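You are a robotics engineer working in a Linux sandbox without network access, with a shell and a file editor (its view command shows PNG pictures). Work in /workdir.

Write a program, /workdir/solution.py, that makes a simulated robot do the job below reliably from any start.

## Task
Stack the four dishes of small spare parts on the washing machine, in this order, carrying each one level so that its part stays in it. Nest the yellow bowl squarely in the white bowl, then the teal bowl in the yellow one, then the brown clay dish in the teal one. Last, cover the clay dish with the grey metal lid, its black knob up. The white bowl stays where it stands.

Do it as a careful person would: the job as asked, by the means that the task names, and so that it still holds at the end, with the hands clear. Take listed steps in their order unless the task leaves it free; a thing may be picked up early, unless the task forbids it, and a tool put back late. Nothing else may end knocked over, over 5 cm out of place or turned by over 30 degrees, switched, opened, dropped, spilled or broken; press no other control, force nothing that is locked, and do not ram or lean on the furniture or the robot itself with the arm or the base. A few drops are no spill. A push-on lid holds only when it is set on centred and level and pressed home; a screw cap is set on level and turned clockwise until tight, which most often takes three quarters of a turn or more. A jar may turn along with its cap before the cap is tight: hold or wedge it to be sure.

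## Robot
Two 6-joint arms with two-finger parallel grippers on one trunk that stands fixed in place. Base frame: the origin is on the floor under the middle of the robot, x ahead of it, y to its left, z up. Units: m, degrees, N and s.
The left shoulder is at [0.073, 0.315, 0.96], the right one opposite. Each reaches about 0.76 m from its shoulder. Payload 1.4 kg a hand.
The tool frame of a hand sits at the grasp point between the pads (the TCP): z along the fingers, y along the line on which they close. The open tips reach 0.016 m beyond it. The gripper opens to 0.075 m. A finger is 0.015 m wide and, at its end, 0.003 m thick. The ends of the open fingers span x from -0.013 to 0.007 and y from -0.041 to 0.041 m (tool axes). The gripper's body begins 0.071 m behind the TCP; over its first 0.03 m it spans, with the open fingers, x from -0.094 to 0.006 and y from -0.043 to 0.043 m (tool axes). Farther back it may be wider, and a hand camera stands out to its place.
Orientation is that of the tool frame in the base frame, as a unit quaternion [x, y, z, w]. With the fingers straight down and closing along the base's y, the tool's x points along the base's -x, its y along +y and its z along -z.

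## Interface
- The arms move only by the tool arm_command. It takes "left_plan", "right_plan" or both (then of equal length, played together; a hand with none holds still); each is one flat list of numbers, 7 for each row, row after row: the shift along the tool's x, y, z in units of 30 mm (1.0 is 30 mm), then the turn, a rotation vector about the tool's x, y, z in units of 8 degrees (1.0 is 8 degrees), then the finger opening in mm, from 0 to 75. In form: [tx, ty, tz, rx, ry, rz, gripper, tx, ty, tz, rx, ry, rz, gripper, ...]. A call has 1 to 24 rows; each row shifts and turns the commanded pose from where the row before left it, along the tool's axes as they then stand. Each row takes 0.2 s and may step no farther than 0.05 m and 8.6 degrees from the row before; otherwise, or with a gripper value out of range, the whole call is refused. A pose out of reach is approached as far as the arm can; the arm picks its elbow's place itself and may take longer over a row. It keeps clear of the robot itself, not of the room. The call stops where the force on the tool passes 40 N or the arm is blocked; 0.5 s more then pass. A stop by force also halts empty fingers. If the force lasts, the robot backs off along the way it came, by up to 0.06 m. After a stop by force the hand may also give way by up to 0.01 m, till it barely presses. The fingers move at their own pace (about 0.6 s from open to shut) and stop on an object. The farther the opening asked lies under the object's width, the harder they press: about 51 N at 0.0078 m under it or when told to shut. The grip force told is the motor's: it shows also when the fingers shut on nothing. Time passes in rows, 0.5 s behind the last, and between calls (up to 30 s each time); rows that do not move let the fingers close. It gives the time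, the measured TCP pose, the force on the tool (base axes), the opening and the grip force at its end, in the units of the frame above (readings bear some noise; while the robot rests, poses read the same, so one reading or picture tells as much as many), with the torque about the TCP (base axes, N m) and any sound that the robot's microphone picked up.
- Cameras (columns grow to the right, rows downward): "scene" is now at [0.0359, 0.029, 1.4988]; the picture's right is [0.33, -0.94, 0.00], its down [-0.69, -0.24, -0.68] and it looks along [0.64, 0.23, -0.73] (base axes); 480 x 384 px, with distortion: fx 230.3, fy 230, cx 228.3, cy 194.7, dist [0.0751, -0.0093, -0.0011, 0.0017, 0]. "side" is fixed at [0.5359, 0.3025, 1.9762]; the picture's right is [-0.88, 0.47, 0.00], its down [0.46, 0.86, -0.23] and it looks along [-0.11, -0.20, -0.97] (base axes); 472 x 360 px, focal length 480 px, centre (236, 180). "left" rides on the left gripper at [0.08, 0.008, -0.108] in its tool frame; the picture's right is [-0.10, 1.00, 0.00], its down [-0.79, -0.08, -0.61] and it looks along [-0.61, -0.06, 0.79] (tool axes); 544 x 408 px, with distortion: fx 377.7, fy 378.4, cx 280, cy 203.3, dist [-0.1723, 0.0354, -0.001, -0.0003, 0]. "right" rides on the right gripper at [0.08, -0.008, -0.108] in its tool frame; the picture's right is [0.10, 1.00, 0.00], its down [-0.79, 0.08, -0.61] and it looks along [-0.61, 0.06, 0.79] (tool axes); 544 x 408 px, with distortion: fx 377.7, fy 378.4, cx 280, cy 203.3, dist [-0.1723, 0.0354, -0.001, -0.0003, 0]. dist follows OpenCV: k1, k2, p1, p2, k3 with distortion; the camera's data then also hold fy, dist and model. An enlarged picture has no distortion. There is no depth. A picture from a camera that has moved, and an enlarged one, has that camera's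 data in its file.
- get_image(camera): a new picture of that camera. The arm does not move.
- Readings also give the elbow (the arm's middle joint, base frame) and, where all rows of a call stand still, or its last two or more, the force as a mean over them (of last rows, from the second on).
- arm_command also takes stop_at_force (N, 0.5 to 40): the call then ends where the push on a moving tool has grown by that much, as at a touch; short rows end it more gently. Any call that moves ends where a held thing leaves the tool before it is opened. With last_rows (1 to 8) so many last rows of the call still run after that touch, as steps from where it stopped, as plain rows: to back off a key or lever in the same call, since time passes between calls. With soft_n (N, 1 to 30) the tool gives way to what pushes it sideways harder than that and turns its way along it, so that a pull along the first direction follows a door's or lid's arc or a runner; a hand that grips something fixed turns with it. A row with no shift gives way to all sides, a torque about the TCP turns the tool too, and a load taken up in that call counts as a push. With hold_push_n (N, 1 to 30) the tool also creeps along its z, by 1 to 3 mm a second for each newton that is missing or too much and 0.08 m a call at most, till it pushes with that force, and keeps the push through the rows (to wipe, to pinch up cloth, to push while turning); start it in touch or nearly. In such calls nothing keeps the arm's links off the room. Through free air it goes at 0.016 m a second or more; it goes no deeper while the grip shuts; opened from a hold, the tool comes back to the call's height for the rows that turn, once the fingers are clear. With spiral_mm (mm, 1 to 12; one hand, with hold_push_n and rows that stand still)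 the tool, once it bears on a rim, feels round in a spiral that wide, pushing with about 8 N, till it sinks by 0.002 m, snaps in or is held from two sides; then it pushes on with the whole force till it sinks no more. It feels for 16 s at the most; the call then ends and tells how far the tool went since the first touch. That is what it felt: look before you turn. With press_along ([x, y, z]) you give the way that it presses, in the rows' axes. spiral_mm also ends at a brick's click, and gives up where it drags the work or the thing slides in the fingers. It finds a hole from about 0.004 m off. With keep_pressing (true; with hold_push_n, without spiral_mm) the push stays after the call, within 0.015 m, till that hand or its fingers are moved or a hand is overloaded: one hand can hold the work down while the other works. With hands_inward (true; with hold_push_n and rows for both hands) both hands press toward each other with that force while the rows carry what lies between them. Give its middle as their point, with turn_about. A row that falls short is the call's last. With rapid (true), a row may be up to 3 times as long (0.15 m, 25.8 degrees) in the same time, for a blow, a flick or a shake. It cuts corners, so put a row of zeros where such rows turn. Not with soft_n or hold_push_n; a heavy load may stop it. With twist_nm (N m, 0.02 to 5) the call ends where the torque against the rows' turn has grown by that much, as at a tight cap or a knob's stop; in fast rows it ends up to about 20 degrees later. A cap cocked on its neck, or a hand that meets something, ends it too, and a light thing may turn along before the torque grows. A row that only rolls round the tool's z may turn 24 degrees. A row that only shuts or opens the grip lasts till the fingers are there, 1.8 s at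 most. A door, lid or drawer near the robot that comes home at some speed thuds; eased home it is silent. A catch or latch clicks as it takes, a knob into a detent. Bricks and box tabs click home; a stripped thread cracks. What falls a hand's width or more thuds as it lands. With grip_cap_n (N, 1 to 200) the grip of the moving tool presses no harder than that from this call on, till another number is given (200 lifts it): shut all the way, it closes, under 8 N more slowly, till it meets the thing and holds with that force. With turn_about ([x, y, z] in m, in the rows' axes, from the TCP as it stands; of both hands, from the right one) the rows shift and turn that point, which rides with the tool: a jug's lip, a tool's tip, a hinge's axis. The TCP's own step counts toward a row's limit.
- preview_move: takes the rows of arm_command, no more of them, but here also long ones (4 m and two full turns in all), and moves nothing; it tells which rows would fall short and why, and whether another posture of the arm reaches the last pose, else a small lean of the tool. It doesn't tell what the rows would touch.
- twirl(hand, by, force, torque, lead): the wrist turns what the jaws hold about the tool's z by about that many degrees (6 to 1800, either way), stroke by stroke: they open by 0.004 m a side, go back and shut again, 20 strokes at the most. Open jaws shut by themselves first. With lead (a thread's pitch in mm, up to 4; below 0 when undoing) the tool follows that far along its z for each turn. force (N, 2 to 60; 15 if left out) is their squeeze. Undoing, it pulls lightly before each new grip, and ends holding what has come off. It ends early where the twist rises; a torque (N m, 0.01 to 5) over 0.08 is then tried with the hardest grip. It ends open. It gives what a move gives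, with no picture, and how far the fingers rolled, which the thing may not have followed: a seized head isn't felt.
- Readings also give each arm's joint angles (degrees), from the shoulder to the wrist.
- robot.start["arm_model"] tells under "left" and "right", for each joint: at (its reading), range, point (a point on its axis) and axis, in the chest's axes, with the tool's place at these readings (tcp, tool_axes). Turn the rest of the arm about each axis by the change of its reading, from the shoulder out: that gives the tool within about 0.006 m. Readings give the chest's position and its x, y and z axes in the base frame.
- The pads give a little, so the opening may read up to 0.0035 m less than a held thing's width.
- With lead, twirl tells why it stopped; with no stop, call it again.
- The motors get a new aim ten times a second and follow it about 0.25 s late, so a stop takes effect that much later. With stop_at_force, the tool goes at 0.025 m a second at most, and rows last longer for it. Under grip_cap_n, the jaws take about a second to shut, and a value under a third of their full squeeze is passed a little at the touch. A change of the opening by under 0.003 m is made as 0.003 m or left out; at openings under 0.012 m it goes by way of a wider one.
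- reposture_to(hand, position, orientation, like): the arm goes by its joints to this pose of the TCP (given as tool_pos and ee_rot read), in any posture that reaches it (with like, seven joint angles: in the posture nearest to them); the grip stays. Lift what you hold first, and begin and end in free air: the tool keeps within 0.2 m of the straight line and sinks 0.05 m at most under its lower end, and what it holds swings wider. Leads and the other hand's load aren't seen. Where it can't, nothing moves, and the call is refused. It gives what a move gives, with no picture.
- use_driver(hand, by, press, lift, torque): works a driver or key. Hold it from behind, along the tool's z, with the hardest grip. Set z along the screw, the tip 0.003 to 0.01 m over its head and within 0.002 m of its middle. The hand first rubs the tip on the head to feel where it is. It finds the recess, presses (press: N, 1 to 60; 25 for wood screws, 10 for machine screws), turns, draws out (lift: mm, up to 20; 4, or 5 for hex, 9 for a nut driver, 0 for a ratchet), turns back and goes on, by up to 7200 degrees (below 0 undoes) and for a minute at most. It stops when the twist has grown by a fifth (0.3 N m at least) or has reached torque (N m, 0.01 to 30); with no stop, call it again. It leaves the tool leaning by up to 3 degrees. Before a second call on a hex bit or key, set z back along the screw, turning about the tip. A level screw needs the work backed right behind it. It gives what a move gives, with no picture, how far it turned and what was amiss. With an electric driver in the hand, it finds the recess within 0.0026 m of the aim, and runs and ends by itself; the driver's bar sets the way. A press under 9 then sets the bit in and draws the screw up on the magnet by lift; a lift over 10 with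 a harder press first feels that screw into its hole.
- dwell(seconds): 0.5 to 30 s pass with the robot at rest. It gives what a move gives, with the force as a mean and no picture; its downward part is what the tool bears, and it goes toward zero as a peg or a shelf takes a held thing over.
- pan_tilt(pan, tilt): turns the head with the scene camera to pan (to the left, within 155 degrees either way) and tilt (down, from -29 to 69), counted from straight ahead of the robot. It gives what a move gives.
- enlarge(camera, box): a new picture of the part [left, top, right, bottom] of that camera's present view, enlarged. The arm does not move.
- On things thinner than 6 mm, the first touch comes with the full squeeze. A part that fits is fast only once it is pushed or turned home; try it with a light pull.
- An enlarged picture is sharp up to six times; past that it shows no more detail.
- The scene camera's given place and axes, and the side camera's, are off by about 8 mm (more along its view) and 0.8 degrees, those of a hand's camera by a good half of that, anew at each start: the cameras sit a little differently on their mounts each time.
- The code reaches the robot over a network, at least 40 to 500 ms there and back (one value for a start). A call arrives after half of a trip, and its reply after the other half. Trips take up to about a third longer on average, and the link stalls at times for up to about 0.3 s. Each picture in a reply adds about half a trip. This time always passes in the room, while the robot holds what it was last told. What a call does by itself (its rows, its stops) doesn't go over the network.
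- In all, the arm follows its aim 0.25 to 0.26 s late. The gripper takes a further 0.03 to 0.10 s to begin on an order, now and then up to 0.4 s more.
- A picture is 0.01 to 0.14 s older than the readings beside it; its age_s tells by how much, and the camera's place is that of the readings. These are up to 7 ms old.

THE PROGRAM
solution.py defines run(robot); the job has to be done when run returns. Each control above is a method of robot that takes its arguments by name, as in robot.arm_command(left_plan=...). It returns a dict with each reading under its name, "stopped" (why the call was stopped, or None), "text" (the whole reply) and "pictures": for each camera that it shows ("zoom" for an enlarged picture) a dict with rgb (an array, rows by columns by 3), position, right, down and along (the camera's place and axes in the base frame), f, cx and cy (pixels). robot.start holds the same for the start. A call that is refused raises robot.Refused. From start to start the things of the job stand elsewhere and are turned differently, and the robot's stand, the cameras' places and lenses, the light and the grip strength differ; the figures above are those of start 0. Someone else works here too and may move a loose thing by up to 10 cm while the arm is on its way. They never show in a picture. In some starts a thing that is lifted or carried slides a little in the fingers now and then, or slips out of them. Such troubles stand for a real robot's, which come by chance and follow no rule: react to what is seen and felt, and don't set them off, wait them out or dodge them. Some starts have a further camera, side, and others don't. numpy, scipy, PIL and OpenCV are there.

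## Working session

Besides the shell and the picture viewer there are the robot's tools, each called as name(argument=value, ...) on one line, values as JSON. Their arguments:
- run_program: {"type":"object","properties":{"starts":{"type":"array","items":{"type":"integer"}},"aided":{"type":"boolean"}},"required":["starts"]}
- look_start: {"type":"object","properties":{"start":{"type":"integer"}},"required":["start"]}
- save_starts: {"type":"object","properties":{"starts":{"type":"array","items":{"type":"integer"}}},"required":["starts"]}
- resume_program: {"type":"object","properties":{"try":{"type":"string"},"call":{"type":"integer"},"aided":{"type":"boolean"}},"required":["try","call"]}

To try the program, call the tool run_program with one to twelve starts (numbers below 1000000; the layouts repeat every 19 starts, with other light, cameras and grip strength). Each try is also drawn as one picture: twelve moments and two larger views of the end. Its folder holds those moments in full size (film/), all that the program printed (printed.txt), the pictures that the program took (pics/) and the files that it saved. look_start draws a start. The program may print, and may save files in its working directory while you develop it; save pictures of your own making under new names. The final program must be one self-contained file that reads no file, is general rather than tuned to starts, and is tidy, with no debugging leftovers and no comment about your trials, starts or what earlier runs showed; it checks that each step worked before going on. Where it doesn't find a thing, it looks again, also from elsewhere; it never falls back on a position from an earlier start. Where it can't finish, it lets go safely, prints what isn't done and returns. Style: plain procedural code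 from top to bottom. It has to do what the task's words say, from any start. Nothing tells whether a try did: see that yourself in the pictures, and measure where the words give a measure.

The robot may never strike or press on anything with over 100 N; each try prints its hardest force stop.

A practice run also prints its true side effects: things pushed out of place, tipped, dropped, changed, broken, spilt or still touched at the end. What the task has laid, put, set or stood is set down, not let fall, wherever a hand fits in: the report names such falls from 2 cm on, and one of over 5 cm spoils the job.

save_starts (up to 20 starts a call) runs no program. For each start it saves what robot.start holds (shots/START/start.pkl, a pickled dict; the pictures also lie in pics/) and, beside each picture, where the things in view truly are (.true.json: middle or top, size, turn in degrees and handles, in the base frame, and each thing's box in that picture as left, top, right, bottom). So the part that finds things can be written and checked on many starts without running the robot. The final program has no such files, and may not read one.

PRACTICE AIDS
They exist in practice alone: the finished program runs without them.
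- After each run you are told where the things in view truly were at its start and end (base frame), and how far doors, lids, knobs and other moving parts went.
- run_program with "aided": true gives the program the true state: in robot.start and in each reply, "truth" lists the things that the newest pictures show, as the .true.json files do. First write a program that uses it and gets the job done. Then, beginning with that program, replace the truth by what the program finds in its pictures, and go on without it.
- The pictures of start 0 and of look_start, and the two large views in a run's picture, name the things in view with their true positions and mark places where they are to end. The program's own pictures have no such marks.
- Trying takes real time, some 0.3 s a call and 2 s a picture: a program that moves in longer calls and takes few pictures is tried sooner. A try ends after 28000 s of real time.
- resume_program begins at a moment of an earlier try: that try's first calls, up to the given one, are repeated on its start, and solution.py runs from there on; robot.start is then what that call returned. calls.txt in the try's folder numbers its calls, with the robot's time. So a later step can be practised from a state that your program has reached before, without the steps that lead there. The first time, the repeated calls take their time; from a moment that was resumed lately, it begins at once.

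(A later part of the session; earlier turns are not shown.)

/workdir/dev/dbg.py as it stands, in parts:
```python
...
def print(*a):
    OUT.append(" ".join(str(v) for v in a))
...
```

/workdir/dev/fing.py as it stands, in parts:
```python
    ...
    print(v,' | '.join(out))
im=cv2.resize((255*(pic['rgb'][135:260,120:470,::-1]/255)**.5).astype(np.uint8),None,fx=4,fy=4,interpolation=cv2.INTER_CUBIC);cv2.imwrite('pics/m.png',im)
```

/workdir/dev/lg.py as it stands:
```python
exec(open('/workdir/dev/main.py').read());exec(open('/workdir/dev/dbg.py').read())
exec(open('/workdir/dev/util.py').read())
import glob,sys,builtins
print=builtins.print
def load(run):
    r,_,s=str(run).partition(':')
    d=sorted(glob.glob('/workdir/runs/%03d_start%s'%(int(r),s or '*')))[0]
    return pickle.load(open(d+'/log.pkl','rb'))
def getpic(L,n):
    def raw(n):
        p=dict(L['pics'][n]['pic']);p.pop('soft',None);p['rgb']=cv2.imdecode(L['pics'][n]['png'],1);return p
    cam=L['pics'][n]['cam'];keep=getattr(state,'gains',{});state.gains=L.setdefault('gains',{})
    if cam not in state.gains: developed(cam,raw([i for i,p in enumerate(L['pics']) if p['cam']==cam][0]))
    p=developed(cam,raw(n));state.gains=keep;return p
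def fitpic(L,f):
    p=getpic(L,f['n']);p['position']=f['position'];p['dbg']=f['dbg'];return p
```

View /workdir/runs/038_start101/film.png

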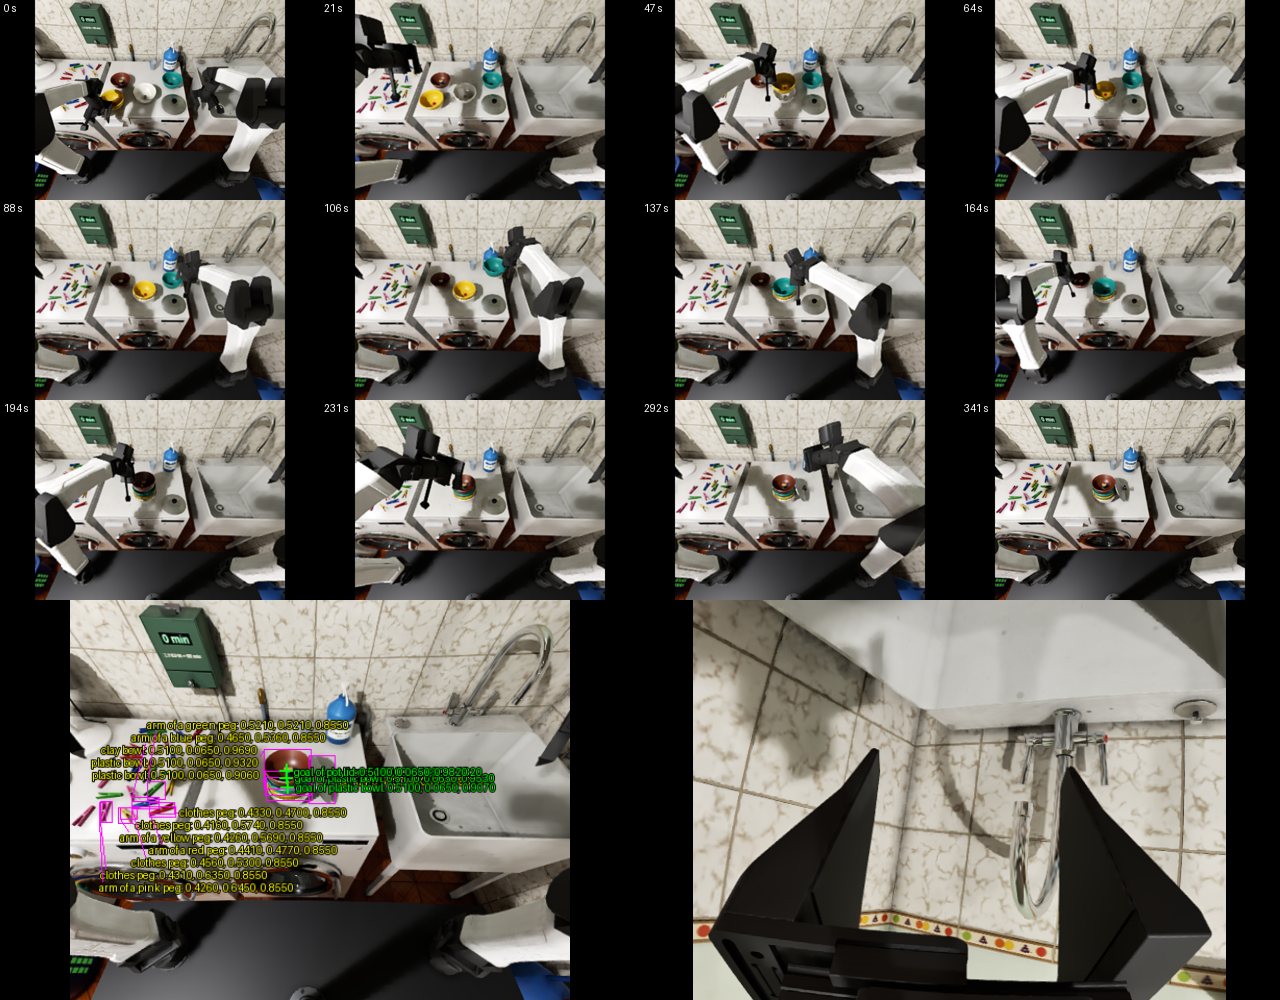

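```bash
cd /workdir && sed -n 185,242p runs/038_start101/calls.txt | tr '\n' ';' ; ls runs/038_start101/pics | grep png | tail -60 | tr '\n' ' '; cat dev/pp.py | head -40
```

```text
185 210.0 s arm_command;186 211.1 s arm_command;187 212.1 s arm_command;188 214.3 s arm_command;189 216.3 s arm_command;190 218.6 s arm_command;191 224.0 s arm_command;192 225.2 s arm_command;193 225.3 s enlarge;194 225.5 s enlarge;195 225.6 s enlarge;196 231.3 s arm_command;197 233.7 s arm_command;198 236.6 s arm_command;199 238.2 s arm_command;200 238.3 s get_image;201 240.3 s arm_command;202 240.3 s get_image;203 242.7 s arm_command;204 244.7 s arm_command;205 247.3 s arm_command;206 252.7 s arm_command;207 255.0 s arm_command;208 255.8 s arm_command;209 255.9 s enlarge;210 256.1 s enlarge;211 256.4 s enlarge;212 256.6 s enlarge;213 256.8 s enlarge;214 262.1 s arm_command;215 264.5 s arm_command;216 266.1 s arm_command;217 266.1 s get_image;218 268.1 s arm_command;219 269.1 s arm_command;220 269.2 s get_image;221 271.0 s arm_command;222 271.0 s get_image;223 275.1 s arm_command;224 276.0 s arm_command;225 277.4 s arm_command;226 278.6 s arm_command;227 278.6 s enlarge;228 283.6 s arm_command;229 283.7 s enlarge;230 284.0 s enlarge;231 287.0 s arm_command;232 288.4 s arm_command;233 289.3 s arm_command;234 290.3 s arm_command;235 292.5 s arm_command;236 294.3 s arm_command;237 295.8 s arm_command;238 301.2 s arm_command;239 302.2 s arm_command;240 302.3 s enlarge;241 302.5 s enlarge;242 302.8 s enlarge;199_zoom.png 201_zoom.png 203_zoom.png 206_zoom.png 208_zoom.png 210_zoom.png 221_zoom.png 222_zoom.png 223_zoom.png 229_left.png 231_left.png 239_zoom.png 240_zoom.png 241_zoom.png 242_zoom.png 243_zoom.png 248_right.png 251_right.png 253_right.png 259_zoom.png 261_zoom.png 262_zoom.png 273_zoom.png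 274_zoom.png 275_zoom.png 276_zoom.png 277_zoom.png 278_zoom.png 279_zoom.png 280_zoom.png 281_zoom.png 282_zoom.png 283_zoom.png 286_left.png 289_zoom.png 290_zoom.png 291_zoom.png 292_zoom.png 293_zoom.png 294_zoom.png 295_zoom.png 296_zoom.png 300_right.png 304_zoom.png 305_zoom.png 306_zoom.png 307_zoom.png 308_zoom.png 309_zoom.png 310_zoom.png 311_zoom.png 312_zoom.png 313_zoom.png 314_zoom.png 315_zoom.png 316_zoom.png 317_zoom.png 318_zoom.png 319_zoom.png 320_zoom.png exec(open('/workdir/dev/lg.py').read())
cols=int(sys.argv[1]);w=int(sys.argv[2]);ims=[]
for a in sys.argv[3:]:
    if ':' in a: L=load(a)
    elif a[0]=='f':
        fs=[f for f in L['fits'] if f['n']==int(a[1:])]
        f=max(fs,key=lambda f:f['match']+.08*(f is fs[0]));ims.append(overlay(fitpic(L,f),w,'%d %s %.2f'%(f['n'],f['name'],f['match'])))
    else:
        im=getpic(L,int(a))['rgb'][...,::-1];k=w/im.shape[1];im=cv2.resize(im,None,fx=k,fy=k,interpolation=cv2.INTER_AREA).copy();cv2.putText(im,a,(3,14),0,.5,(255,0,255),1);ims.append(im)
grid(ims,cols)
```

```bash
cd /workdir && cat > dev/mont.py <<'E'
import sys,cv2,numpy as np
cols=int(sys.argv[1]);w=int(sys.argv[2]);ims=[]
for p in sys.argv[3:]:
    im=cv2.imread(p);k=w/im.shape[1];im=cv2.resize(im,None,fx=k,fy=k,interpolation=cv2.INTER_AREA).copy()
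    cv2.putText(im,p.split('/')[-1][:-4],(3,14),0,.5,(255,0,255),1);ims.append(im)
h=max(i.shape[0] for i in ims)
ims=[cv2.copyMakeBorder(i,0,h-i.shape[0],0,w-i.shape[1],0) for i in ims]
while len(ims)%cols: ims.append(np.zeros_like(ims[0]))
cv2.imwrite('pics/m.png',np.vstack([np.hstack(ims[i:i+cols]) for i in range(0,len(ims),cols)]))
E
P=runs/038_start101/pics; python3 dev/mont.py 3 420 $P/248_right.png $P/251_right.png $P/253_right.png $P/259_zoom.png $P/261_zoom.png $P/262_zoom.png $P/273_zoom.png $P/274_zoom.png $P/283_zoom.png
```

```text
(no output)
```

View /workdir/pics/m.png

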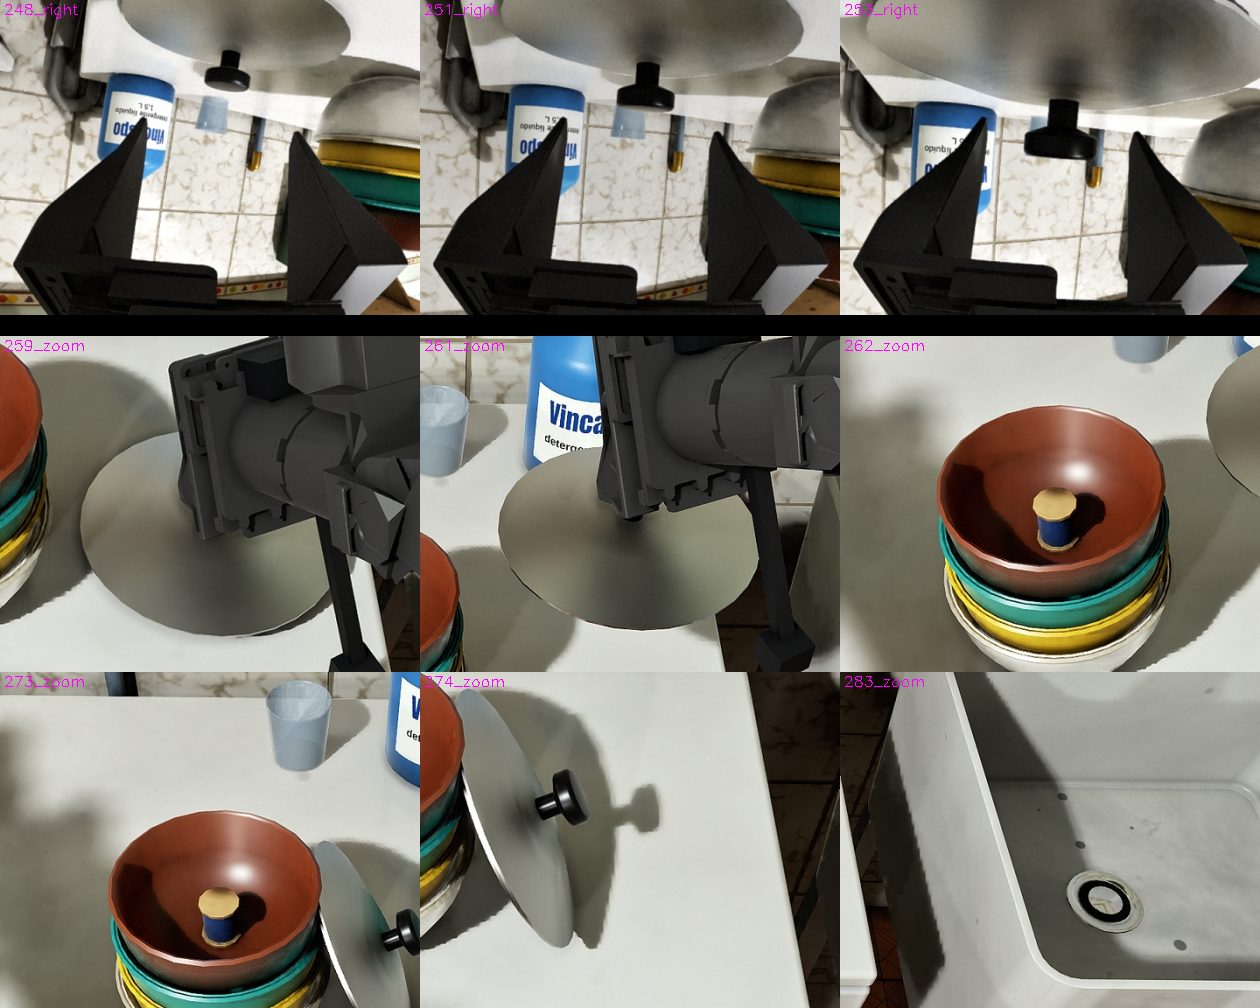

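```bash
cd /workdir && cp solution.py dev/solution_v29_final.py && cat > solution.py <<'E'
def run(robot):
    s=robot.start
    print(s["text"][:1500])
    print({k:v for k,v in s.items() if k in ("stopped","right_grip_width","right_finger_force","right_tool_pos","time_s")})
    r=robot.get_image(camera="right")
    r=robot.get_image(camera="scene")
    for t in r.get("truth",[]):
        if 'lid' in str(t.get('name','')): print(t)
E
```

```text
(no output)
```

resume_program(try="038_start101", call=232, aided=true)

```text
start 101: the program ran to its end; ended at 289 s after 2 calls; force stops 0; side effects: small lid was dropped, not set down; pot lid was let fall 9 cm into its place; picture: runs/039_start101/film.png
truly, at the start (base frame, m): plastic bowl middle [0.45, 0.265, 0.883], turned 90.0 degrees; breakfast bowl top [0.51, 0.065, 0.855], turned 90.0 degrees; plastic bowl middle [0.63, -0.125, 0.883], turned 90.0 degrees; mill bowl top [0.45, 0.265, 0.855], turned 90.0 degrees; clay bowl middle [0.63, 0.245, 0.878], turned 90.0 degrees; fruit bowl top [0.63, -0.125, 0.855], turned 90.0 degrees; pot lid middle [0.453, -0.127, 0.873], turned 91.0 degrees; coat button middle [0.45, 0.265, 0.857], turned 90.0 degrees; washing machine soap drawer middle [0.437, 0.266, 0.77], slid to 0.0 (shut 0.0, open 0.2); washing machine start button middle [0.354, -0.175, 0.76], slid to -0.0 (shut 0.0, open 0.002); tumble dryer start button middle [0.334, 0.465, 0.76], slid to -0.0 (shut 0.0, open 0.002); clothes peg middle [0.433, 0.47, 0.855], turned 121.0 degrees; arm of a red peg middle [0.441, 0.477, 0.855], turned to -0.0 degrees (shut 0.0, open 22.0); washing machine program dial middle [0.346, 0.085, 0.776], turned to -0.0 degrees (shut 0.0, open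 315.0); clothes peg middle [0.456, 0.53, 0.855], turned 113.0 degrees; arm of a yellow peg middle [0.532, 0.471, 0.855], turned to -0.0 degrees (shut 0.0, open 22.0)
truly, at the end (base frame, m): plastic bowl middle [0.51, 0.065, 0.906], turned 70.0 degrees; breakfast bowl top [0.51, 0.065, 0.855], turned 90.0 degrees; plastic bowl middle [0.51, 0.065, 0.932], turned 106.0 degrees; mill bowl top [0.51, 0.065, 0.878], turned 70.0 degrees; clay bowl middle [0.51, 0.065, 0.969], turned 72.0 degrees; fruit bowl top [0.51, 0.065, 0.904], turned 106.0 degrees; pot lid middle [0.519, -0.053, 0.931], turned 114.0 degrees; thread reel middle [0.511, 0.064, 0.963], turned 73.0 degrees; tap washer middle [0.509, 0.066, 0.906], turned 122.0 degrees; coat button middle [0.51, 0.061, 0.88], turned 71.0 degrees; bowl middle [0.51, 0.065, 0.883], turned 90.0 degrees; hex nut middle [0.51, 0.065, 0.859], turned 90.0 degrees; clothes peg middle [0.416, 0.574, 0.855], turned 53.0 degrees; arm of a yellow peg middle [0.426, 0.569, 0.855], turned to -0.0 degrees (shut 0.0, open 22.0); clothes peg middle [0.433, 0.47, 0.855], turned 121.0 degrees; clothes peg middle [0.456, 0.53, 0.855], turned 113.0 degrees
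truly, parts that move: washing machine soap drawer slides from 0 (shut) to 200 (open) mm: 0 at the start, 0 to 0 on the way, 0 at the end; washing machine start button slides from 0 (shut) to 2 (open) mm: -0 at the start, -0 to -0 on the way, -0 at the end; tumble dryer start button slides from 0 (shut) to 2 (open) mm: -0 at the start, -0 to -0 on the way, -0 at the end; arm of a red peg turns from 0 (shut) to 22 (open) degrees: -0 at the start, -0 to -0 on the way, -0 at the end; washing machine program dial turns from 0 (shut) to 315 (open) degrees: -0 at the start, -0 to -0 on the way, -0 at the end; arm of a yellow peg turns from 0 (shut) to 22 (open) degrees: -0 at the start, -0 to -0 on the way, -0 at the end; arm of a blue peg turns from 0 (shut) to 22 (open) degrees: -0 at the start, -0 to -0 on the way, -0 at the end; arm of a pink peg turns from 0 (shut) to 22 (open) degrees: -0 at the start, -0 to -0 on the way, -0 at the end
time_s: 288.4
left_tool_pos: [0.3799, 0.5252, 1.1248]
left_ee_rot: [-0.278, 0.881, 0.116, 0.364]
left_wrist_force: [-0.4, -0.4, 0.3]
left_mean force: [0.0, -0.12, -0.03]
left_moment: [0.0, -0.02, 0.01]
left_grip_width: 0.075
left_finger_force: 0.1
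left_joint angles: [-35.1, 0.4, 0.0, 79.4, 55.2, 90.1, -0.1]
left_elbow: [0.0779, 0.313, 1.224]
right_tool_pos: [0.5284, -0.0549, 1.0755]
right_ee_rot: [-0.186, 0.866, 0.142, 0.442]
right_wrist_force: [-1.6, -1.2, -1.2]
right_mean force: [-2.18, -1.43, -1.34]
right_moment: [0.01, -0.06, 0.0]
right_grip_width: 0.0239
right_finger_force: 0.1
right_joint angles: [26.4, 19.3, 0.0, 75.5, 29.9, 87.0, 3.7]
right_elbow: [0.156, -0.252, 1.209]
right joints allow a turn about the tool's z of: [110.0, -120.0]
chest position: [0.0001, 0.0001, 0.9601]
chest axes: [[1.0, 0.0, 0.0], [0.0, 1.0, 0.0], [0.0, 0.0, 1.0]]
head pan, tilt: [-0.1, 54.6]
{'stopped': None, 'time_s': 288.4, 'right_tool_pos': [0.5284, -0.0549, 1.0755], 'right_grip_width': 0.0239, 'right_finger_force': 0.1}
{'name': 'pot lid', 'centre': [0.519, -0.053, 0.931], 'size': [0.166, 0.166, 0.046], 'yaw': 114.0, 'tilt': 62, 'foot_top_z': [0.836, 1.026], 'handles': [[0.521, -0.068, 0.939]]}
```

resume_program(try="038_start101", call=231, aided=true)

```text
start 101: the program ran to its end; ended at 287 s after 2 calls; force stops 0; side effects: small lid was dropped, not set down; pot lid was let fall 9 cm into its place; picture: runs/040_start101/film.png
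truly, at the start (base frame, m): plastic bowl middle [0.45, 0.265, 0.883], turned 90.0 degrees; breakfast bowl top [0.51, 0.065, 0.855], turned 90.0 degrees; plastic bowl middle [0.63, -0.125, 0.883], turned 90.0 degrees; mill bowl top [0.45, 0.265, 0.855], turned 90.0 degrees; clay bowl middle [0.63, 0.245, 0.878], turned 90.0 degrees; fruit bowl top [0.63, -0.125, 0.855], turned 90.0 degrees; pot lid middle [0.453, -0.127, 0.873], turned 91.0 degrees; coat button middle [0.45, 0.265, 0.857], turned 90.0 degrees; washing machine soap drawer middle [0.437, 0.266, 0.77], slid to 0.0 (shut 0.0, open 0.2); washing machine start button middle [0.354, -0.175, 0.76], slid to -0.0 (shut 0.0, open 0.002); tumble dryer start button middle [0.334, 0.465, 0.76], slid to -0.0 (shut 0.0, open 0.002); clothes peg middle [0.433, 0.47, 0.855], turned 121.0 degrees; arm of a red peg middle [0.441, 0.477, 0.855], turned to -0.0 degrees (shut 0.0, open 22.0); washing machine program dial middle [0.346, 0.085, 0.776], turned to -0.0 degrees (shut 0.0, open 315.0); clothes peg middle [0.456, 0.53, 0.855], turned 113.0 degrees; arm of a yellow peg middle [0.532, 0.471, 0.855], turned to -0.0 degrees (shut 0.0, open 22.0)
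truly, at the end (base frame, m): plastic bowl middle [0.51, 0.065, 0.906], turned 70.0 degrees; breakfast bowl top [0.51, 0.065, 0.855], turned 90.0 degrees; plastic bowl middle [0.51, 0.065, 0.932], turned 106.0 degrees; mill bowl top [0.51, 0.065, 0.878], turned 70.0 degrees; clay bowl middle [0.51, 0.065, 0.969], turned 72.0 degrees; fruit bowl top [0.51, 0.065, 0.904], turned 106.0 degrees; pot lid middle [0.519, -0.053, 0.931], turned 114.0 degrees; thread reel middle [0.511, 0.064, 0.963], turned 73.0 degrees; tap washer middle [0.509, 0.066, 0.906], turned 122.0 degrees; coat button middle [0.51, 0.061, 0.88], turned 71.0 degrees; bowl middle [0.51, 0.065, 0.883], turned 90.0 degrees; hex nut middle [0.51, 0.065, 0.859], turned 90.0 degrees; clothes peg middle [0.416, 0.574, 0.855], turned 53.0 degrees; arm of a yellow peg middle [0.426, 0.569, 0.855], turned to -0.0 degrees (shut 0.0, open 22.0); clothes peg middle [0.433, 0.47, 0.855], turned 121.0 degrees; clothes peg middle [0.456, 0.53, 0.855], turned 113.0 degrees
truly, parts that move: washing machine soap drawer slides from 0 (shut) to 200 (open) mm: 0 at the start, 0 to 0 on the way, 0 at the end; washing machine start button slides from 0 (shut) to 2 (open) mm: -0 at the start, -0 to -0 on the way, -0 at the end; tumble dryer start button slides from 0 (shut) to 2 (open) mm: -0 at the start, -0 to -0 on the way, -0 at the end; arm of a red peg turns from 0 (shut) to 22 (open) degrees: -0 at the start, -0 to -0 on the way, -0 at the end; washing machine program dial turns from 0 (shut) to 315 (open) degrees: -0 at the start, -0 to -0 on the way, -0 at the end; arm of a yellow peg turns from 0 (shut) to 22 (open) degrees: -0 at the start, -0 to -0 on the way, -0 at the end; arm of a blue peg turns from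 0 (shut) to 22 (open) degrees: -0 at the start, -0 to -0 on the way, -0 at the end; arm of a pink peg turns from 0 (shut) to 22 (open) degrees: -0 at the start, -0 to -0 on the way, -0 at the end
time_s: 287.0
left_tool_pos: [0.3799, 0.5251, 1.1248]
left_ee_rot: [-0.278, 0.881, 0.116, 0.364]
left_wrist_force: [-0.2, -0.2, 0.6]
left_moment: [-0.01, 0.0, 0.0]
left_grip_width: 0.075
left_finger_force: 0.0
left_joint angles: [-35.1, 0.4, 0.0, 79.4, 55.2, 90.1, -0.1]
left_elbow: [0.0779, 0.3131, 1.2239]
right_tool_pos: [0.5283, -0.0543, 1.0755]
right_ee_rot: [-0.186, 0.866, 0.142, 0.442]
right_wrist_force: [-2.6, -1.3, -1.3]
right_moment: [-0.01, -0.09, 0.04]
right_grip_width: 0.0133
right_finger_force: 0.1
right_joint angles: [26.4, 19.3, 0.0, 75.5, 29.9, 87.0, 3.7]
right_elbow: [0.1558, -0.252, 1.2091]
right joints allow a turn about the tool's z of: [110.0, -120.0]
chest position: [0.0001, 0.0001, 0.9601]
chest axes: [[1.0, 0.0, 0.0], [0.0, 1.0, 0.0], [0.0, 0.0, 1.0]]
head pan, tilt: [-0.1, 54.6]
stopped in row 8 (right hand): the held thing left the tool; the commanded pose is now the measured one
{'stopped': 'stopped in row 8 (right hand): the held thing left the tool; the commanded pose is now the measured one', 'time_s': 287.0, 'right_tool_pos': [0.5283, -0.0543, 1.0755], 'right_grip_width': 0.0133, 'right_finger_force': 0.1}
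{'name': 'pot lid', 'centre': [0.519, -0.053, 0.931], 'size': [0.166, 0.166, 0.046], 'yaw': 114.0, 'tilt': 62, 'foot_top_z': [0.836, 1.026], 'handles': [[0.521, -0.068, 0.939]]}
```

```bash
cd /workdir && cp dev/solution_v29_final.py solution.py && for f in runs/0[12][0-9]_start*/printed.txt runs/03[0-8]_start*/printed.txt; do n=$(grep -E "^(The |Giving|Backing)" $f | cut -c1-110 | tr '\n' '|'); [ -n "$n" ] && echo "$(dirname $f | cut -d/ -f2): $n"; done | tail -70; ls runs | grep -c start
```

```text
011_start0: The lid: the stack is no longer where it was seen.|The lid: the stack is no longer where it was seen.|The lid: the stack is no longer where it was seen.|The lid: the stack is no longer where it was seen.|The lid: the stack is no longer where it was seen.|
011_start17: The teal bowl: the head doesn't see it in the hand.|The teal bowl: the fingers don't get round it.|The teal bowl: the head doesn't see it in the hand.|The teal bowl: the head doesn't see it in the hand.|The teal bowl: the head doesn't see it in the hand.|
011_start3: The lid: the stack is no longer where it was seen.|The lid: the stack is no longer where it was seen.|The lid: the stack is no longer where it was seen.|The lid: the stack is no longer where it was seen.|The lid: the stack is no longer where it was seen.|
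012_start17: The teal bowl: the right arm was stopped: stopped in row 5 (right hand): the force on the tool passed its limi|
013_start1: The clay dish: the left arm was stopped: stopped in row 5 (left hand): the held thing left the tool; the comma|The lid: it is no longer where it was seen.|The lid: it is no longer where it was seen.|The lid: it is no longer where it was seen.|The lid: it is no longer where it was seen.|
013_start17: The clay dish: the left arm was stopped: stopped in row 10 (left hand): the held thing left the tool; the comm|The clay dish: the fingers don't get round it.|The clay dish: the fingers don't get round it.|
013_start2: The clay dish: the fingers don't get round it.|The clay dish: it is no longer where it was seen.|
013_start9: The clay dish: the fingers don't get round it.|The clay dish: it comes to rest too high.|The clay dish: the fingers shut on nothing.|The clay dish: the fingers don't get round it.|
018_start17: The teal bowl: the right arm didn't get there: stopped in row 2 (right hand): the held thing left the tool; th|The clay dish: the fingers don't get round it.|
019_start10: The teal bowl: the right arm didn't get there: stopped in row 8 (right hand): the held thing left the tool; th|
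019_start16: The lid: the left arm didn't get there: stopped in row 7 (left hand): the held thing left the tool; the comman|
019_start18: The teal bowl: the yellow bowl doesn't show under it.|
020_start16: The yellow bowl: the fingers shut on nothing.|The clay dish: it is no longer where it was seen.|The lid: it is no longer where it was seen.|
020_start18: The teal bowl: the yellow bowl doesn't show under it.|The clay dish: it is no longer where it was seen.|
020_start3: The yellow bowl: nothing bears it where it should come to rest.|The clay dish: it is no longer where it was seen.|
024_start38: The lid: it is no longer where it was seen.|The lid: the left arm didn't get there: stopped in row 2 (left hand): the held thing left the tool; the comman|
024_start39: The clay dish: the left arm didn't get there: stopped in row 7 (left hand): the held thing left the tool; the |
024_start43: The lid: it is no longer where it was seen.|
024_start45: The lid: it is no longer where it was seen.|
024_start46: The lid: it is no longer where it was seen.|
024_start49: The clay dish: it is no longer where it was seen.|
025_start49: The teal bowl: the head doesn't see it in the hand.|
025_start55: The teal bowl: the right arm didn't get there: stopped in row 6 (right hand): the held thing left the tool; th|The teal bowl: the right arm didn't get there: stopped in row 8 (right hand): the held thing left the tool; th|The teal bowl: the right arm didn't get there: out of reach.|The teal bowl: the right arm didn't get there: out of reach.|The teal bowl: the right arm didn't get there: stopped in row 2 (right hand): the force on the tool passed its|The teal bowl: the right arm didn't get there: out of reach.|Giving up: the teal bowl won't go on the stack.|
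025_start56: The teal bowl: the yellow bowl doesn't show under it.|
025_start60: The yellow bowl: the left arm didn't get there: stopped in row 6 (left hand): the held thing left the tool; th|
026_start49: The teal bowl: the right arm didn't get there: stopped in row 6 (right hand): the held thing left the tool; th|
026_start73: The clay dish: the left arm didn't get there: stopped in row 11 (left hand): the held thing left the tool; the|The lid: the left arm didn't get there: stopped in row 8 (left hand): the held thing left the tool; the comman|
028_start65: The lid: it is no longer where it was seen.|
028_start75: The yellow bowl: the left arm didn't get there: stopped in row 4 (left hand): the held thing left the tool; th|Backing out: the left arm didn't get there: stopped in row 2 (left hand): the held thing left the tool; the co|The clay dish: the left arm didn't get there: stopped in row 8 (left hand): the held thing left the tool; the |The clay dish: the left arm didn't get there: stopped in row 12 (left hand): the held thing left the tool; the|
034_start87: The clay dish: the right arm didn't get there: out of reach.|
034_start88: The clay dish: it slipped out of the fingers.|
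034_start89: The teal bowl: it slipped out of the fingers.|The lid: it slipped out of the fingers.|The lid: it slipped out of the fingers.|
034_start91: The clay dish: it slipped out of the fingers.|The clay dish: it slipped out of the fingers.|
034_start92: The lid: it slipped out of the fingers.|
034_start93: The teal bowl: it comes to rest too high.|
035_start88: The yellow bowl: it slipped out of the fingers.|The lid: it slipped out of the fingers.|The lid: it slipped out of the fingers.|
038_start101: The lid: it is no longer where it was seen.|The lid: it slipped out of the fingers.|Giving up: the lid is nowhere to be seen.|
038_start95: The clay dish: it slipped out of the fingers.|The lid: it slipped out of the fingers.|
132
```

```bash
cd /workdir && for r in 024_start39 034_start91 038_start95 034_start88 028_start75; do echo $r; ls runs/$r/pics | grep -c png; python3 - <<E
import glob,cv2,numpy as np
best=[]
for p in sorted(glob.glob('runs/$r/pics/*.png')):
    if 'side' in p or 'scene' in p: continue
    im=cv2.imread(p).astype(float);b,g,r=im[...,0],im[...,1],im[...,2]
    m=((b-r)>25)&((b-g)>20)&(b<150)&(g<70)
    if m.sum()>150: best.append((p.split('/')[-1][:-4],int(m.sum())))
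print(best[-45:])
E
done
```

```text
024_start39
107
[('000_right', 182), ('005_left', 569), ('011_zoom', 796), ('013_zoom', 790), ('014_zoom', 2437), ('015_zoom', 791), ('017_zoom', 789), ('019_zoom', 792), ('025_left', 1208), ('029_left', 1517), ('035_left', 1839), ('081_zoom', 2324), ('088_right', 538), ('094_right', 450), ('100_right', 371), ('106_zoom', 1387), ('110_zoom', 408), ('160_left', 472), ('164_left', 578), ('168_left', 553), ('174_left', 570), ('181_zoom', 301), ('201_left', 1716), ('204_left', 559), ('207_left', 372), ('250_zoom', 209), ('252_zoom', 220), ('264_zoom', 1034), ('270_left', 1105), ('273_left', 687), ('276_left', 552), ('282_left', 632), ('293_zoom', 1541), ('296_zoom', 324)]
034_start91
116
[('000_right', 163), ('005_left', 568), ('011_zoom', 574), ('013_zoom', 575), ('014_zoom', 1970), ('015_zoom', 575), ('016_zoom', 600), ('017_zoom', 571), ('019_zoom', 577), ('025_left', 1332), ('030_left', 1012), ('033_left', 268), ('084_zoom', 2267), ('085_zoom', 616), ('091_right', 216), ('097_right', 459), ('103_right', 702), ('108_zoom', 432), ('112_zoom', 1820), ('149_zoom', 614), ('155_left', 412), ('158_left', 392), ('164_left', 367), ('183_zoom', 742), ('185_zoom', 574), ('192_left', 1875), ('196_left', 179), ('198_left', 204), ('200_left', 209), ('218_zoom', 738), ('226_left', 1492), ('229_left', 1989), ('234_left', 2090), ('246_zoom', 196), ('251_zoom', 202), ('291_zoom', 1934), ('292_zoom', 1934), ('298_right', 556), ('300_right', 1110), ('302_right', 972), ('310_zoom', 1573), ('311_zoom', 1942), ('350_zoom', 1374)]
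038_start95
113
[('025_left', 897), ('030_left', 1311), ('032_left', 1534), ('037_zoom', 172), ('040_zoom', 206), ('080_zoom', 2243), ('087_right', 1211), ('091_right', 1490), ('094_right', 1506), ('097_right', 1592), ('103_zoom', 1326), ('108_zoom', 484), ('151_left', 612), ('154_left', 622), ('158_left', 612), ('184_left', 673), ('187_left', 625), ('191_left', 669), ('197_zoom', 360), ('202_zoom', 457), ('206_zoom', 543), ('209_zoom', 533), ('211_zoom', 539), ('213_zoom', 539), ('215_zoom', 597), ('217_zoom', 582), ('219_zoom', 585), ('221_zoom', 669), ('223_zoom', 651), ('225_zoom', 639), ('228_zoom', 581), ('230_zoom', 582), ('232_zoom', 577), ('234_zoom', 558), ('245_zoom', 571), ('246_zoom', 613), ('253_left', 1734), ('256_left', 1020), ('258_left', 640), ('276_zoom', 522), ('278_zoom', 625), ('283_left', 656), ('286_left', 1492), ('289_left', 1153), ('300_zoom', 660)]
034_start88
113
[('170_zoom', 472), ('182_zoom', 611), ('183_zoom', 930), ('184_zoom', 793), ('186_zoom', 680), ('192_left', 763), ('195_left', 989), ('197_left', 880), ('207_zoom', 571), ('212_zoom', 605), ('215_zoom', 586), ('217_zoom', 568), ('219_zoom', 470), ('221_zoom', 453), ('224_zoom', 456), ('226_zoom', 430), ('228_zoom', 389), ('230_zoom', 318), ('232_zoom', 353), ('234_zoom', 333), ('236_zoom', 336), ('238_zoom', 373), ('240_zoom', 340), ('252_zoom', 614), ('253_zoom', 638), ('259_left', 585), ('263_left', 479), ('269_left', 396), ('281_zoom', 832), ('283_zoom', 747), ('286_zoom', 864), ('288_zoom', 752), ('290_zoom', 736), ('292_zoom', 710), ('295_zoom', 656), ('297_zoom', 556), ('299_zoom', 551), ('301_zoom', 556), ('303_zoom', 488), ('305_zoom', 451), ('307_zoom', 434), ('309_zoom', 423), ('311_zoom', 426), ('313_zoom', 412), ('324_zoom', 528)]
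028_start75
130
[('005_left', 728), ('011_zoom', 530), ('013_zoom', 532), ('014_zoom', 2672), ('015_zoom', 534), ('017_zoom', 537), ('019_zoom', 534), ('025_left', 1442), ('030_left', 1783), ('032_left', 1825), ('034_left', 1844), ('056_zoom', 2659), ('064_left', 2026), ('069_left', 1242), ('071_left', 1003), ('081_zoom', 509), ('122_zoom', 2687), ('129_right', 627), ('133_right', 713), ('135_right', 568), ('137_right', 583), ('143_zoom', 1158), ('200_left', 812), ('203_left', 560), ('206_left', 557), ('216_zoom', 365), ('236_left', 1927), ('240_left', 1176), ('242_left', 1057), ('261_zoom', 930), ('267_left', 1021), ('270_left', 1789), ('273_left', 1806), ('280_zoom', 372), ('283_zoom', 510), ('328_left', 1674), ('330_left', 1499), ('333_left', 1413)]
```

```bash
cd /workdir && python3 dev/mont.py 3 430 runs/024_start39/pics/014_zoom.png runs/024_start39/pics/264_zoom.png runs/024_start39/pics/293_zoom.png runs/034_start91/pics/185_zoom.png runs/034_start91/pics/218_zoom.png runs/034_start91/pics/291_zoom.png runs/038_start95/pics/245_zoom.png runs/034_start88/pics/183_zoom.png runs/028_start75/pics/261_zoom.png
```

```text
(no output)
```

View /workdir/pics/m.png

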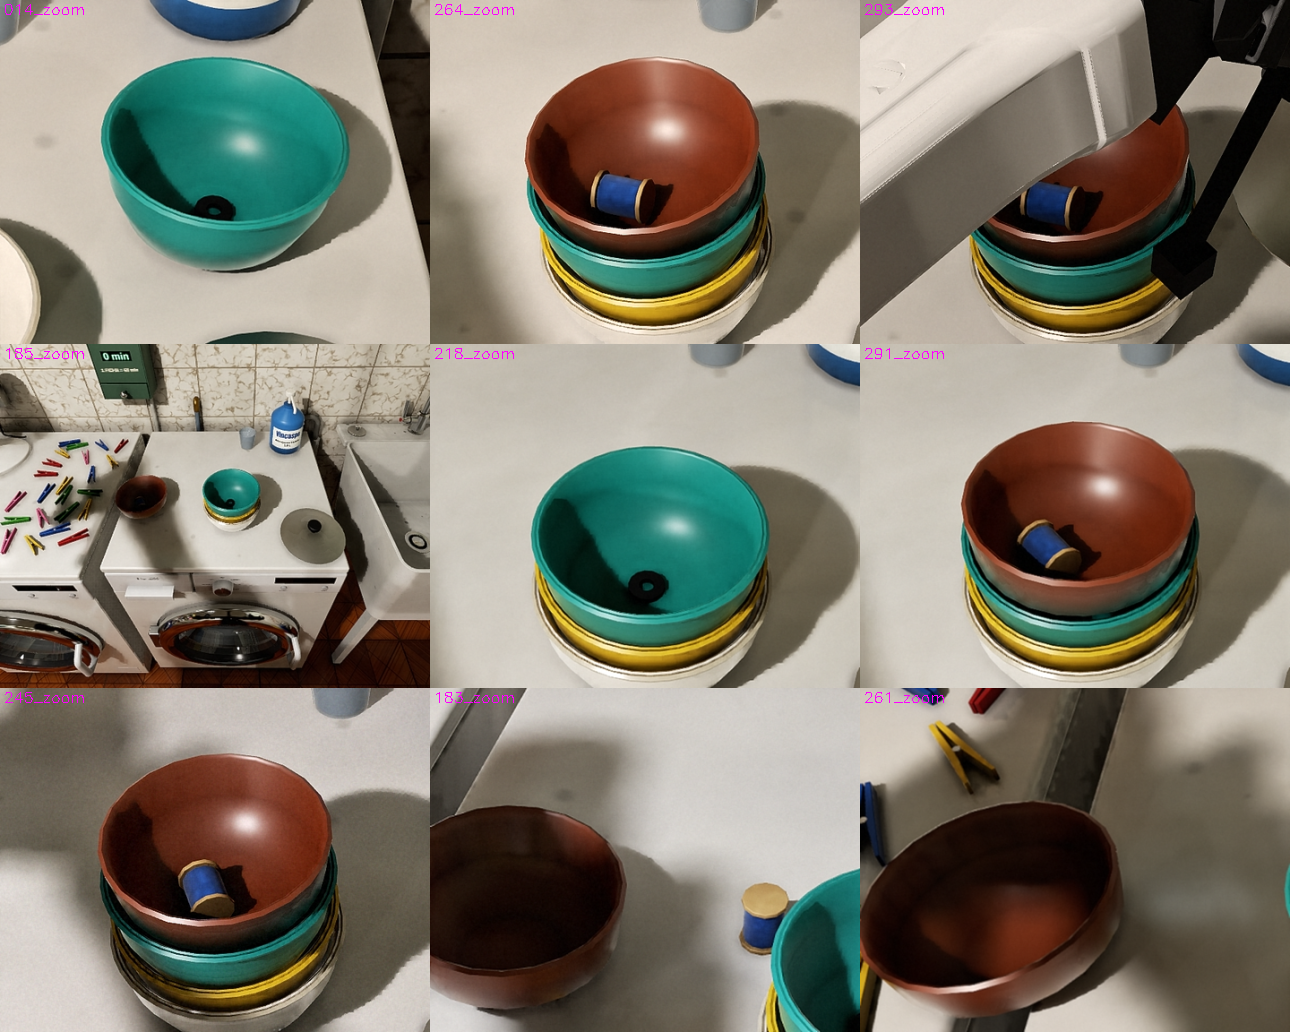

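```bash
cd /workdir && grep -n "" runs/034_start88/calls.txt | sed -n '140,175p' | cut -d: -f2 | tr '\n' ';'; cat > solution.py <<'E'
def run(robot):
    for cam in ("scene",):
        r=robot.get_image(camera=cam)
        for t in r.get("truth",[]):
            if any(k in str(t.get('name','')) for k in ('reel','clay','washer','button')) and 'machine' not in t['name']: print(t)
E
```

```text
140 214.1 s arm_command;141 215.4 s arm_command;142 216.6 s arm_command;143 216.9 s enlarge;144 221.6 s arm_command;145 223.2 s arm_command;146 224.4 s arm_command;147 226.6 s arm_command;148 229.0 s arm_command;149 231.3 s arm_command;150 233.7 s arm_command;151 237.7 s arm_command;152 240.0 s arm_command;153 240.3 s enlarge;154 240.9 s enlarge;155 241.5 s enlarge;156 242.0 s enlarge;157 242.7 s enlarge;158 243.3 s enlarge;159 248.2 s arm_command;160 252.2 s arm_command;161 254.0 s arm_command;162 254.3 s get_image;163 256.9 s arm_command;164 258.2 s arm_command;165 258.5 s get_image;166 260.8 s arm_command;167 261.1 s get_image;168 265.4 s arm_command;169 266.6 s arm_command;170 268.2 s arm_command;171 269.6 s arm_command;172 271.0 s arm_command;173 271.3 s enlarge;174 275.9 s arm_command;175 279.1 s arm_command;
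```

resume_program(try="034_start88", call=152, aided=true)

```text
start 88: the program ran to its end; ended at 241 s after 1 calls; force stops 0; side effects: reel tipped; reel was pushed out of place; picture: runs/041_start88/film.png
truly, at the start (base frame, m): plastic bowl middle [0.5, 0.252, 0.883], turned 90.0 degrees; breakfast bowl top [0.56, 0.052, 0.855], turned 90.0 degrees; plastic bowl middle [0.68, -0.138, 0.883], turned 90.0 degrees; mill bowl top [0.5, 0.252, 0.855], turned 90.0 degrees; clay bowl middle [0.68, 0.232, 0.878], turned 90.0 degrees; fruit bowl top [0.68, -0.138, 0.855], turned 90.0 degrees; pot lid middle [0.5, -0.158, 0.873], turned 90.0 degrees; washing machine start button middle [0.404, -0.175, 0.76], slid to -0.0 (shut 0.0, open 0.002); coat button middle [0.5, 0.252, 0.857], turned 90.0 degrees; washing machine soap drawer middle [0.487, 0.266, 0.77], slid to 0.0 (shut 0.0, open 0.2); tumble dryer start button middle [0.384, 0.465, 0.76], slid to -0.0 (shut 0.0, open 0.002); clothes peg middle [0.483, 0.47, 0.855], turned 121.0 degrees; arm of a red peg middle [0.491, 0.477, 0.855], turned to -0.0 degrees (shut 0.0, open 22.0); washing machine program dial middle [0.396, 0.085, 0.776], turned to -0.0 degrees (shut 0.0, open 315.0); washing machine power button middle [0.404, -0.07, 0.76], slid to -0.0 (shut 0.0, open 0.002); clothes peg middle [0.506, 0.53, 0.855], turned 113.0 degrees
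truly, at the end (base frame, m): plastic bowl middle [0.562, 0.054, 0.896], turned 94.0 degrees; breakfast bowl top [0.561, 0.053, 0.855], turned 90.0 degrees; plastic bowl middle [0.562, 0.054, 0.93], turned 117.0 degrees; mill bowl top [0.562, 0.054, 0.868], turned 94.0 degrees; clay bowl middle [0.612, 0.296, 0.878], turned 94.0 degrees; fruit bowl top [0.563, 0.055, 0.902], turned 117.0 degrees; pot lid middle [0.5, -0.158, 0.873], turned 90.0 degrees; clothes peg middle [0.466, 0.574, 0.855], turned 53.0 degrees; arm of a yellow peg middle [0.476, 0.569, 0.855], turned to -0.0 degrees (shut 0.0, open 22.0); clothes peg middle [0.483, 0.47, 0.855], turned 121.0 degrees; arm of a red peg middle [0.491, 0.477, 0.855], turned to -0.0 degrees (shut 0.0, open 22.0); clothes peg middle [0.506, 0.53, 0.855], turned 113.0 degrees; arm of a blue peg middle [0.515, 0.536, 0.855], turned to -0.0 degrees (shut 0.0, open 22.0); clothes peg middle [0.481, 0.635, 0.855], turned -164.0 degrees; arm of a pink peg middle [0.476, 0.645, 0.855], turned to -0.0 degrees (shut 0.0, open 22.0); arm of a pink peg middle [0.465, 0.682, 0.855], turned to -0.0 degrees (shut 0.0, open 22.0)
truly, parts that move: washing machine start button slides from 0 (shut) to 2 (open) mm: -0 at the start, -0 to -0 on the way, -0 at the end; washing machine soap drawer slides from 0 (shut) to 200 (open) mm: 0 at the start, 0 to 0 on the way, 0 at the end; tumble dryer start button slides from 0 (shut) to 2 (open) mm: -0 at the start, -0 to -0 on the way, -0 at the end; arm of a red peg turns from 0 (shut) to 22 (open) degrees: -0 at the start, -0 to -0 on the way, -0 at the end; washing machine program dial turns from 0 (shut) to 315 (open) degrees: -0 at the start, -0 to -0 on the way, -0 at the end; washing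 machine power button slides from 0 (shut) to 2 (open) mm: -0 at the start, -0 to -0 on the way, -0 at the end; arm of a yellow peg turns from 0 (shut) to 22 (open) degrees: -0 at the start, -0 to -0 on the way, -0 at the end; arm of a blue peg turns from 0 (shut) to 22 (open) degrees: -0 at the start, -0 to -0 on the way, -0 at the end
{'name': 'clay bowl', 'centre': [0.612, 0.296, 0.878], 'size': [0.14, 0.14, 0.056], 'yaw': 94.0, 'tilt': 0, 'foot_top_z': [0.85, 0.906]}
```

```bash
cd /workdir && python3 - <<'E'
import cv2,numpy as np
a=cv2.imread('runs/034_start88/pics/183_zoom.png');print(a.shape)
b=cv2.imread('runs/038_start101/pics/262_zoom.png');print(b.shape)
c=cv2.imread('runs/024_start39/pics/264_zoom.png');d=cv2.imread('runs/034_start91/pics/291_zoom.png')
def crop(im,fx,fy):
    h,w=im.shape[:2];x,y=int(fx*w),int(fy*h);s=int(.11*w)
    return cv2.resize(im[y-s:y+s,x-s:x+s],(420,420),interpolation=cv2.INTER_CUBIC)
cv2.imwrite('pics/m.png',np.vstack([np.hstack([crop(a,.78,.67),crop(b,.515,.545)]),np.hstack([crop(c,.45,.57),crop(d,.44,.585)])]))
E
```

```text
(384, 480, 3)
(384, 480, 3)
```

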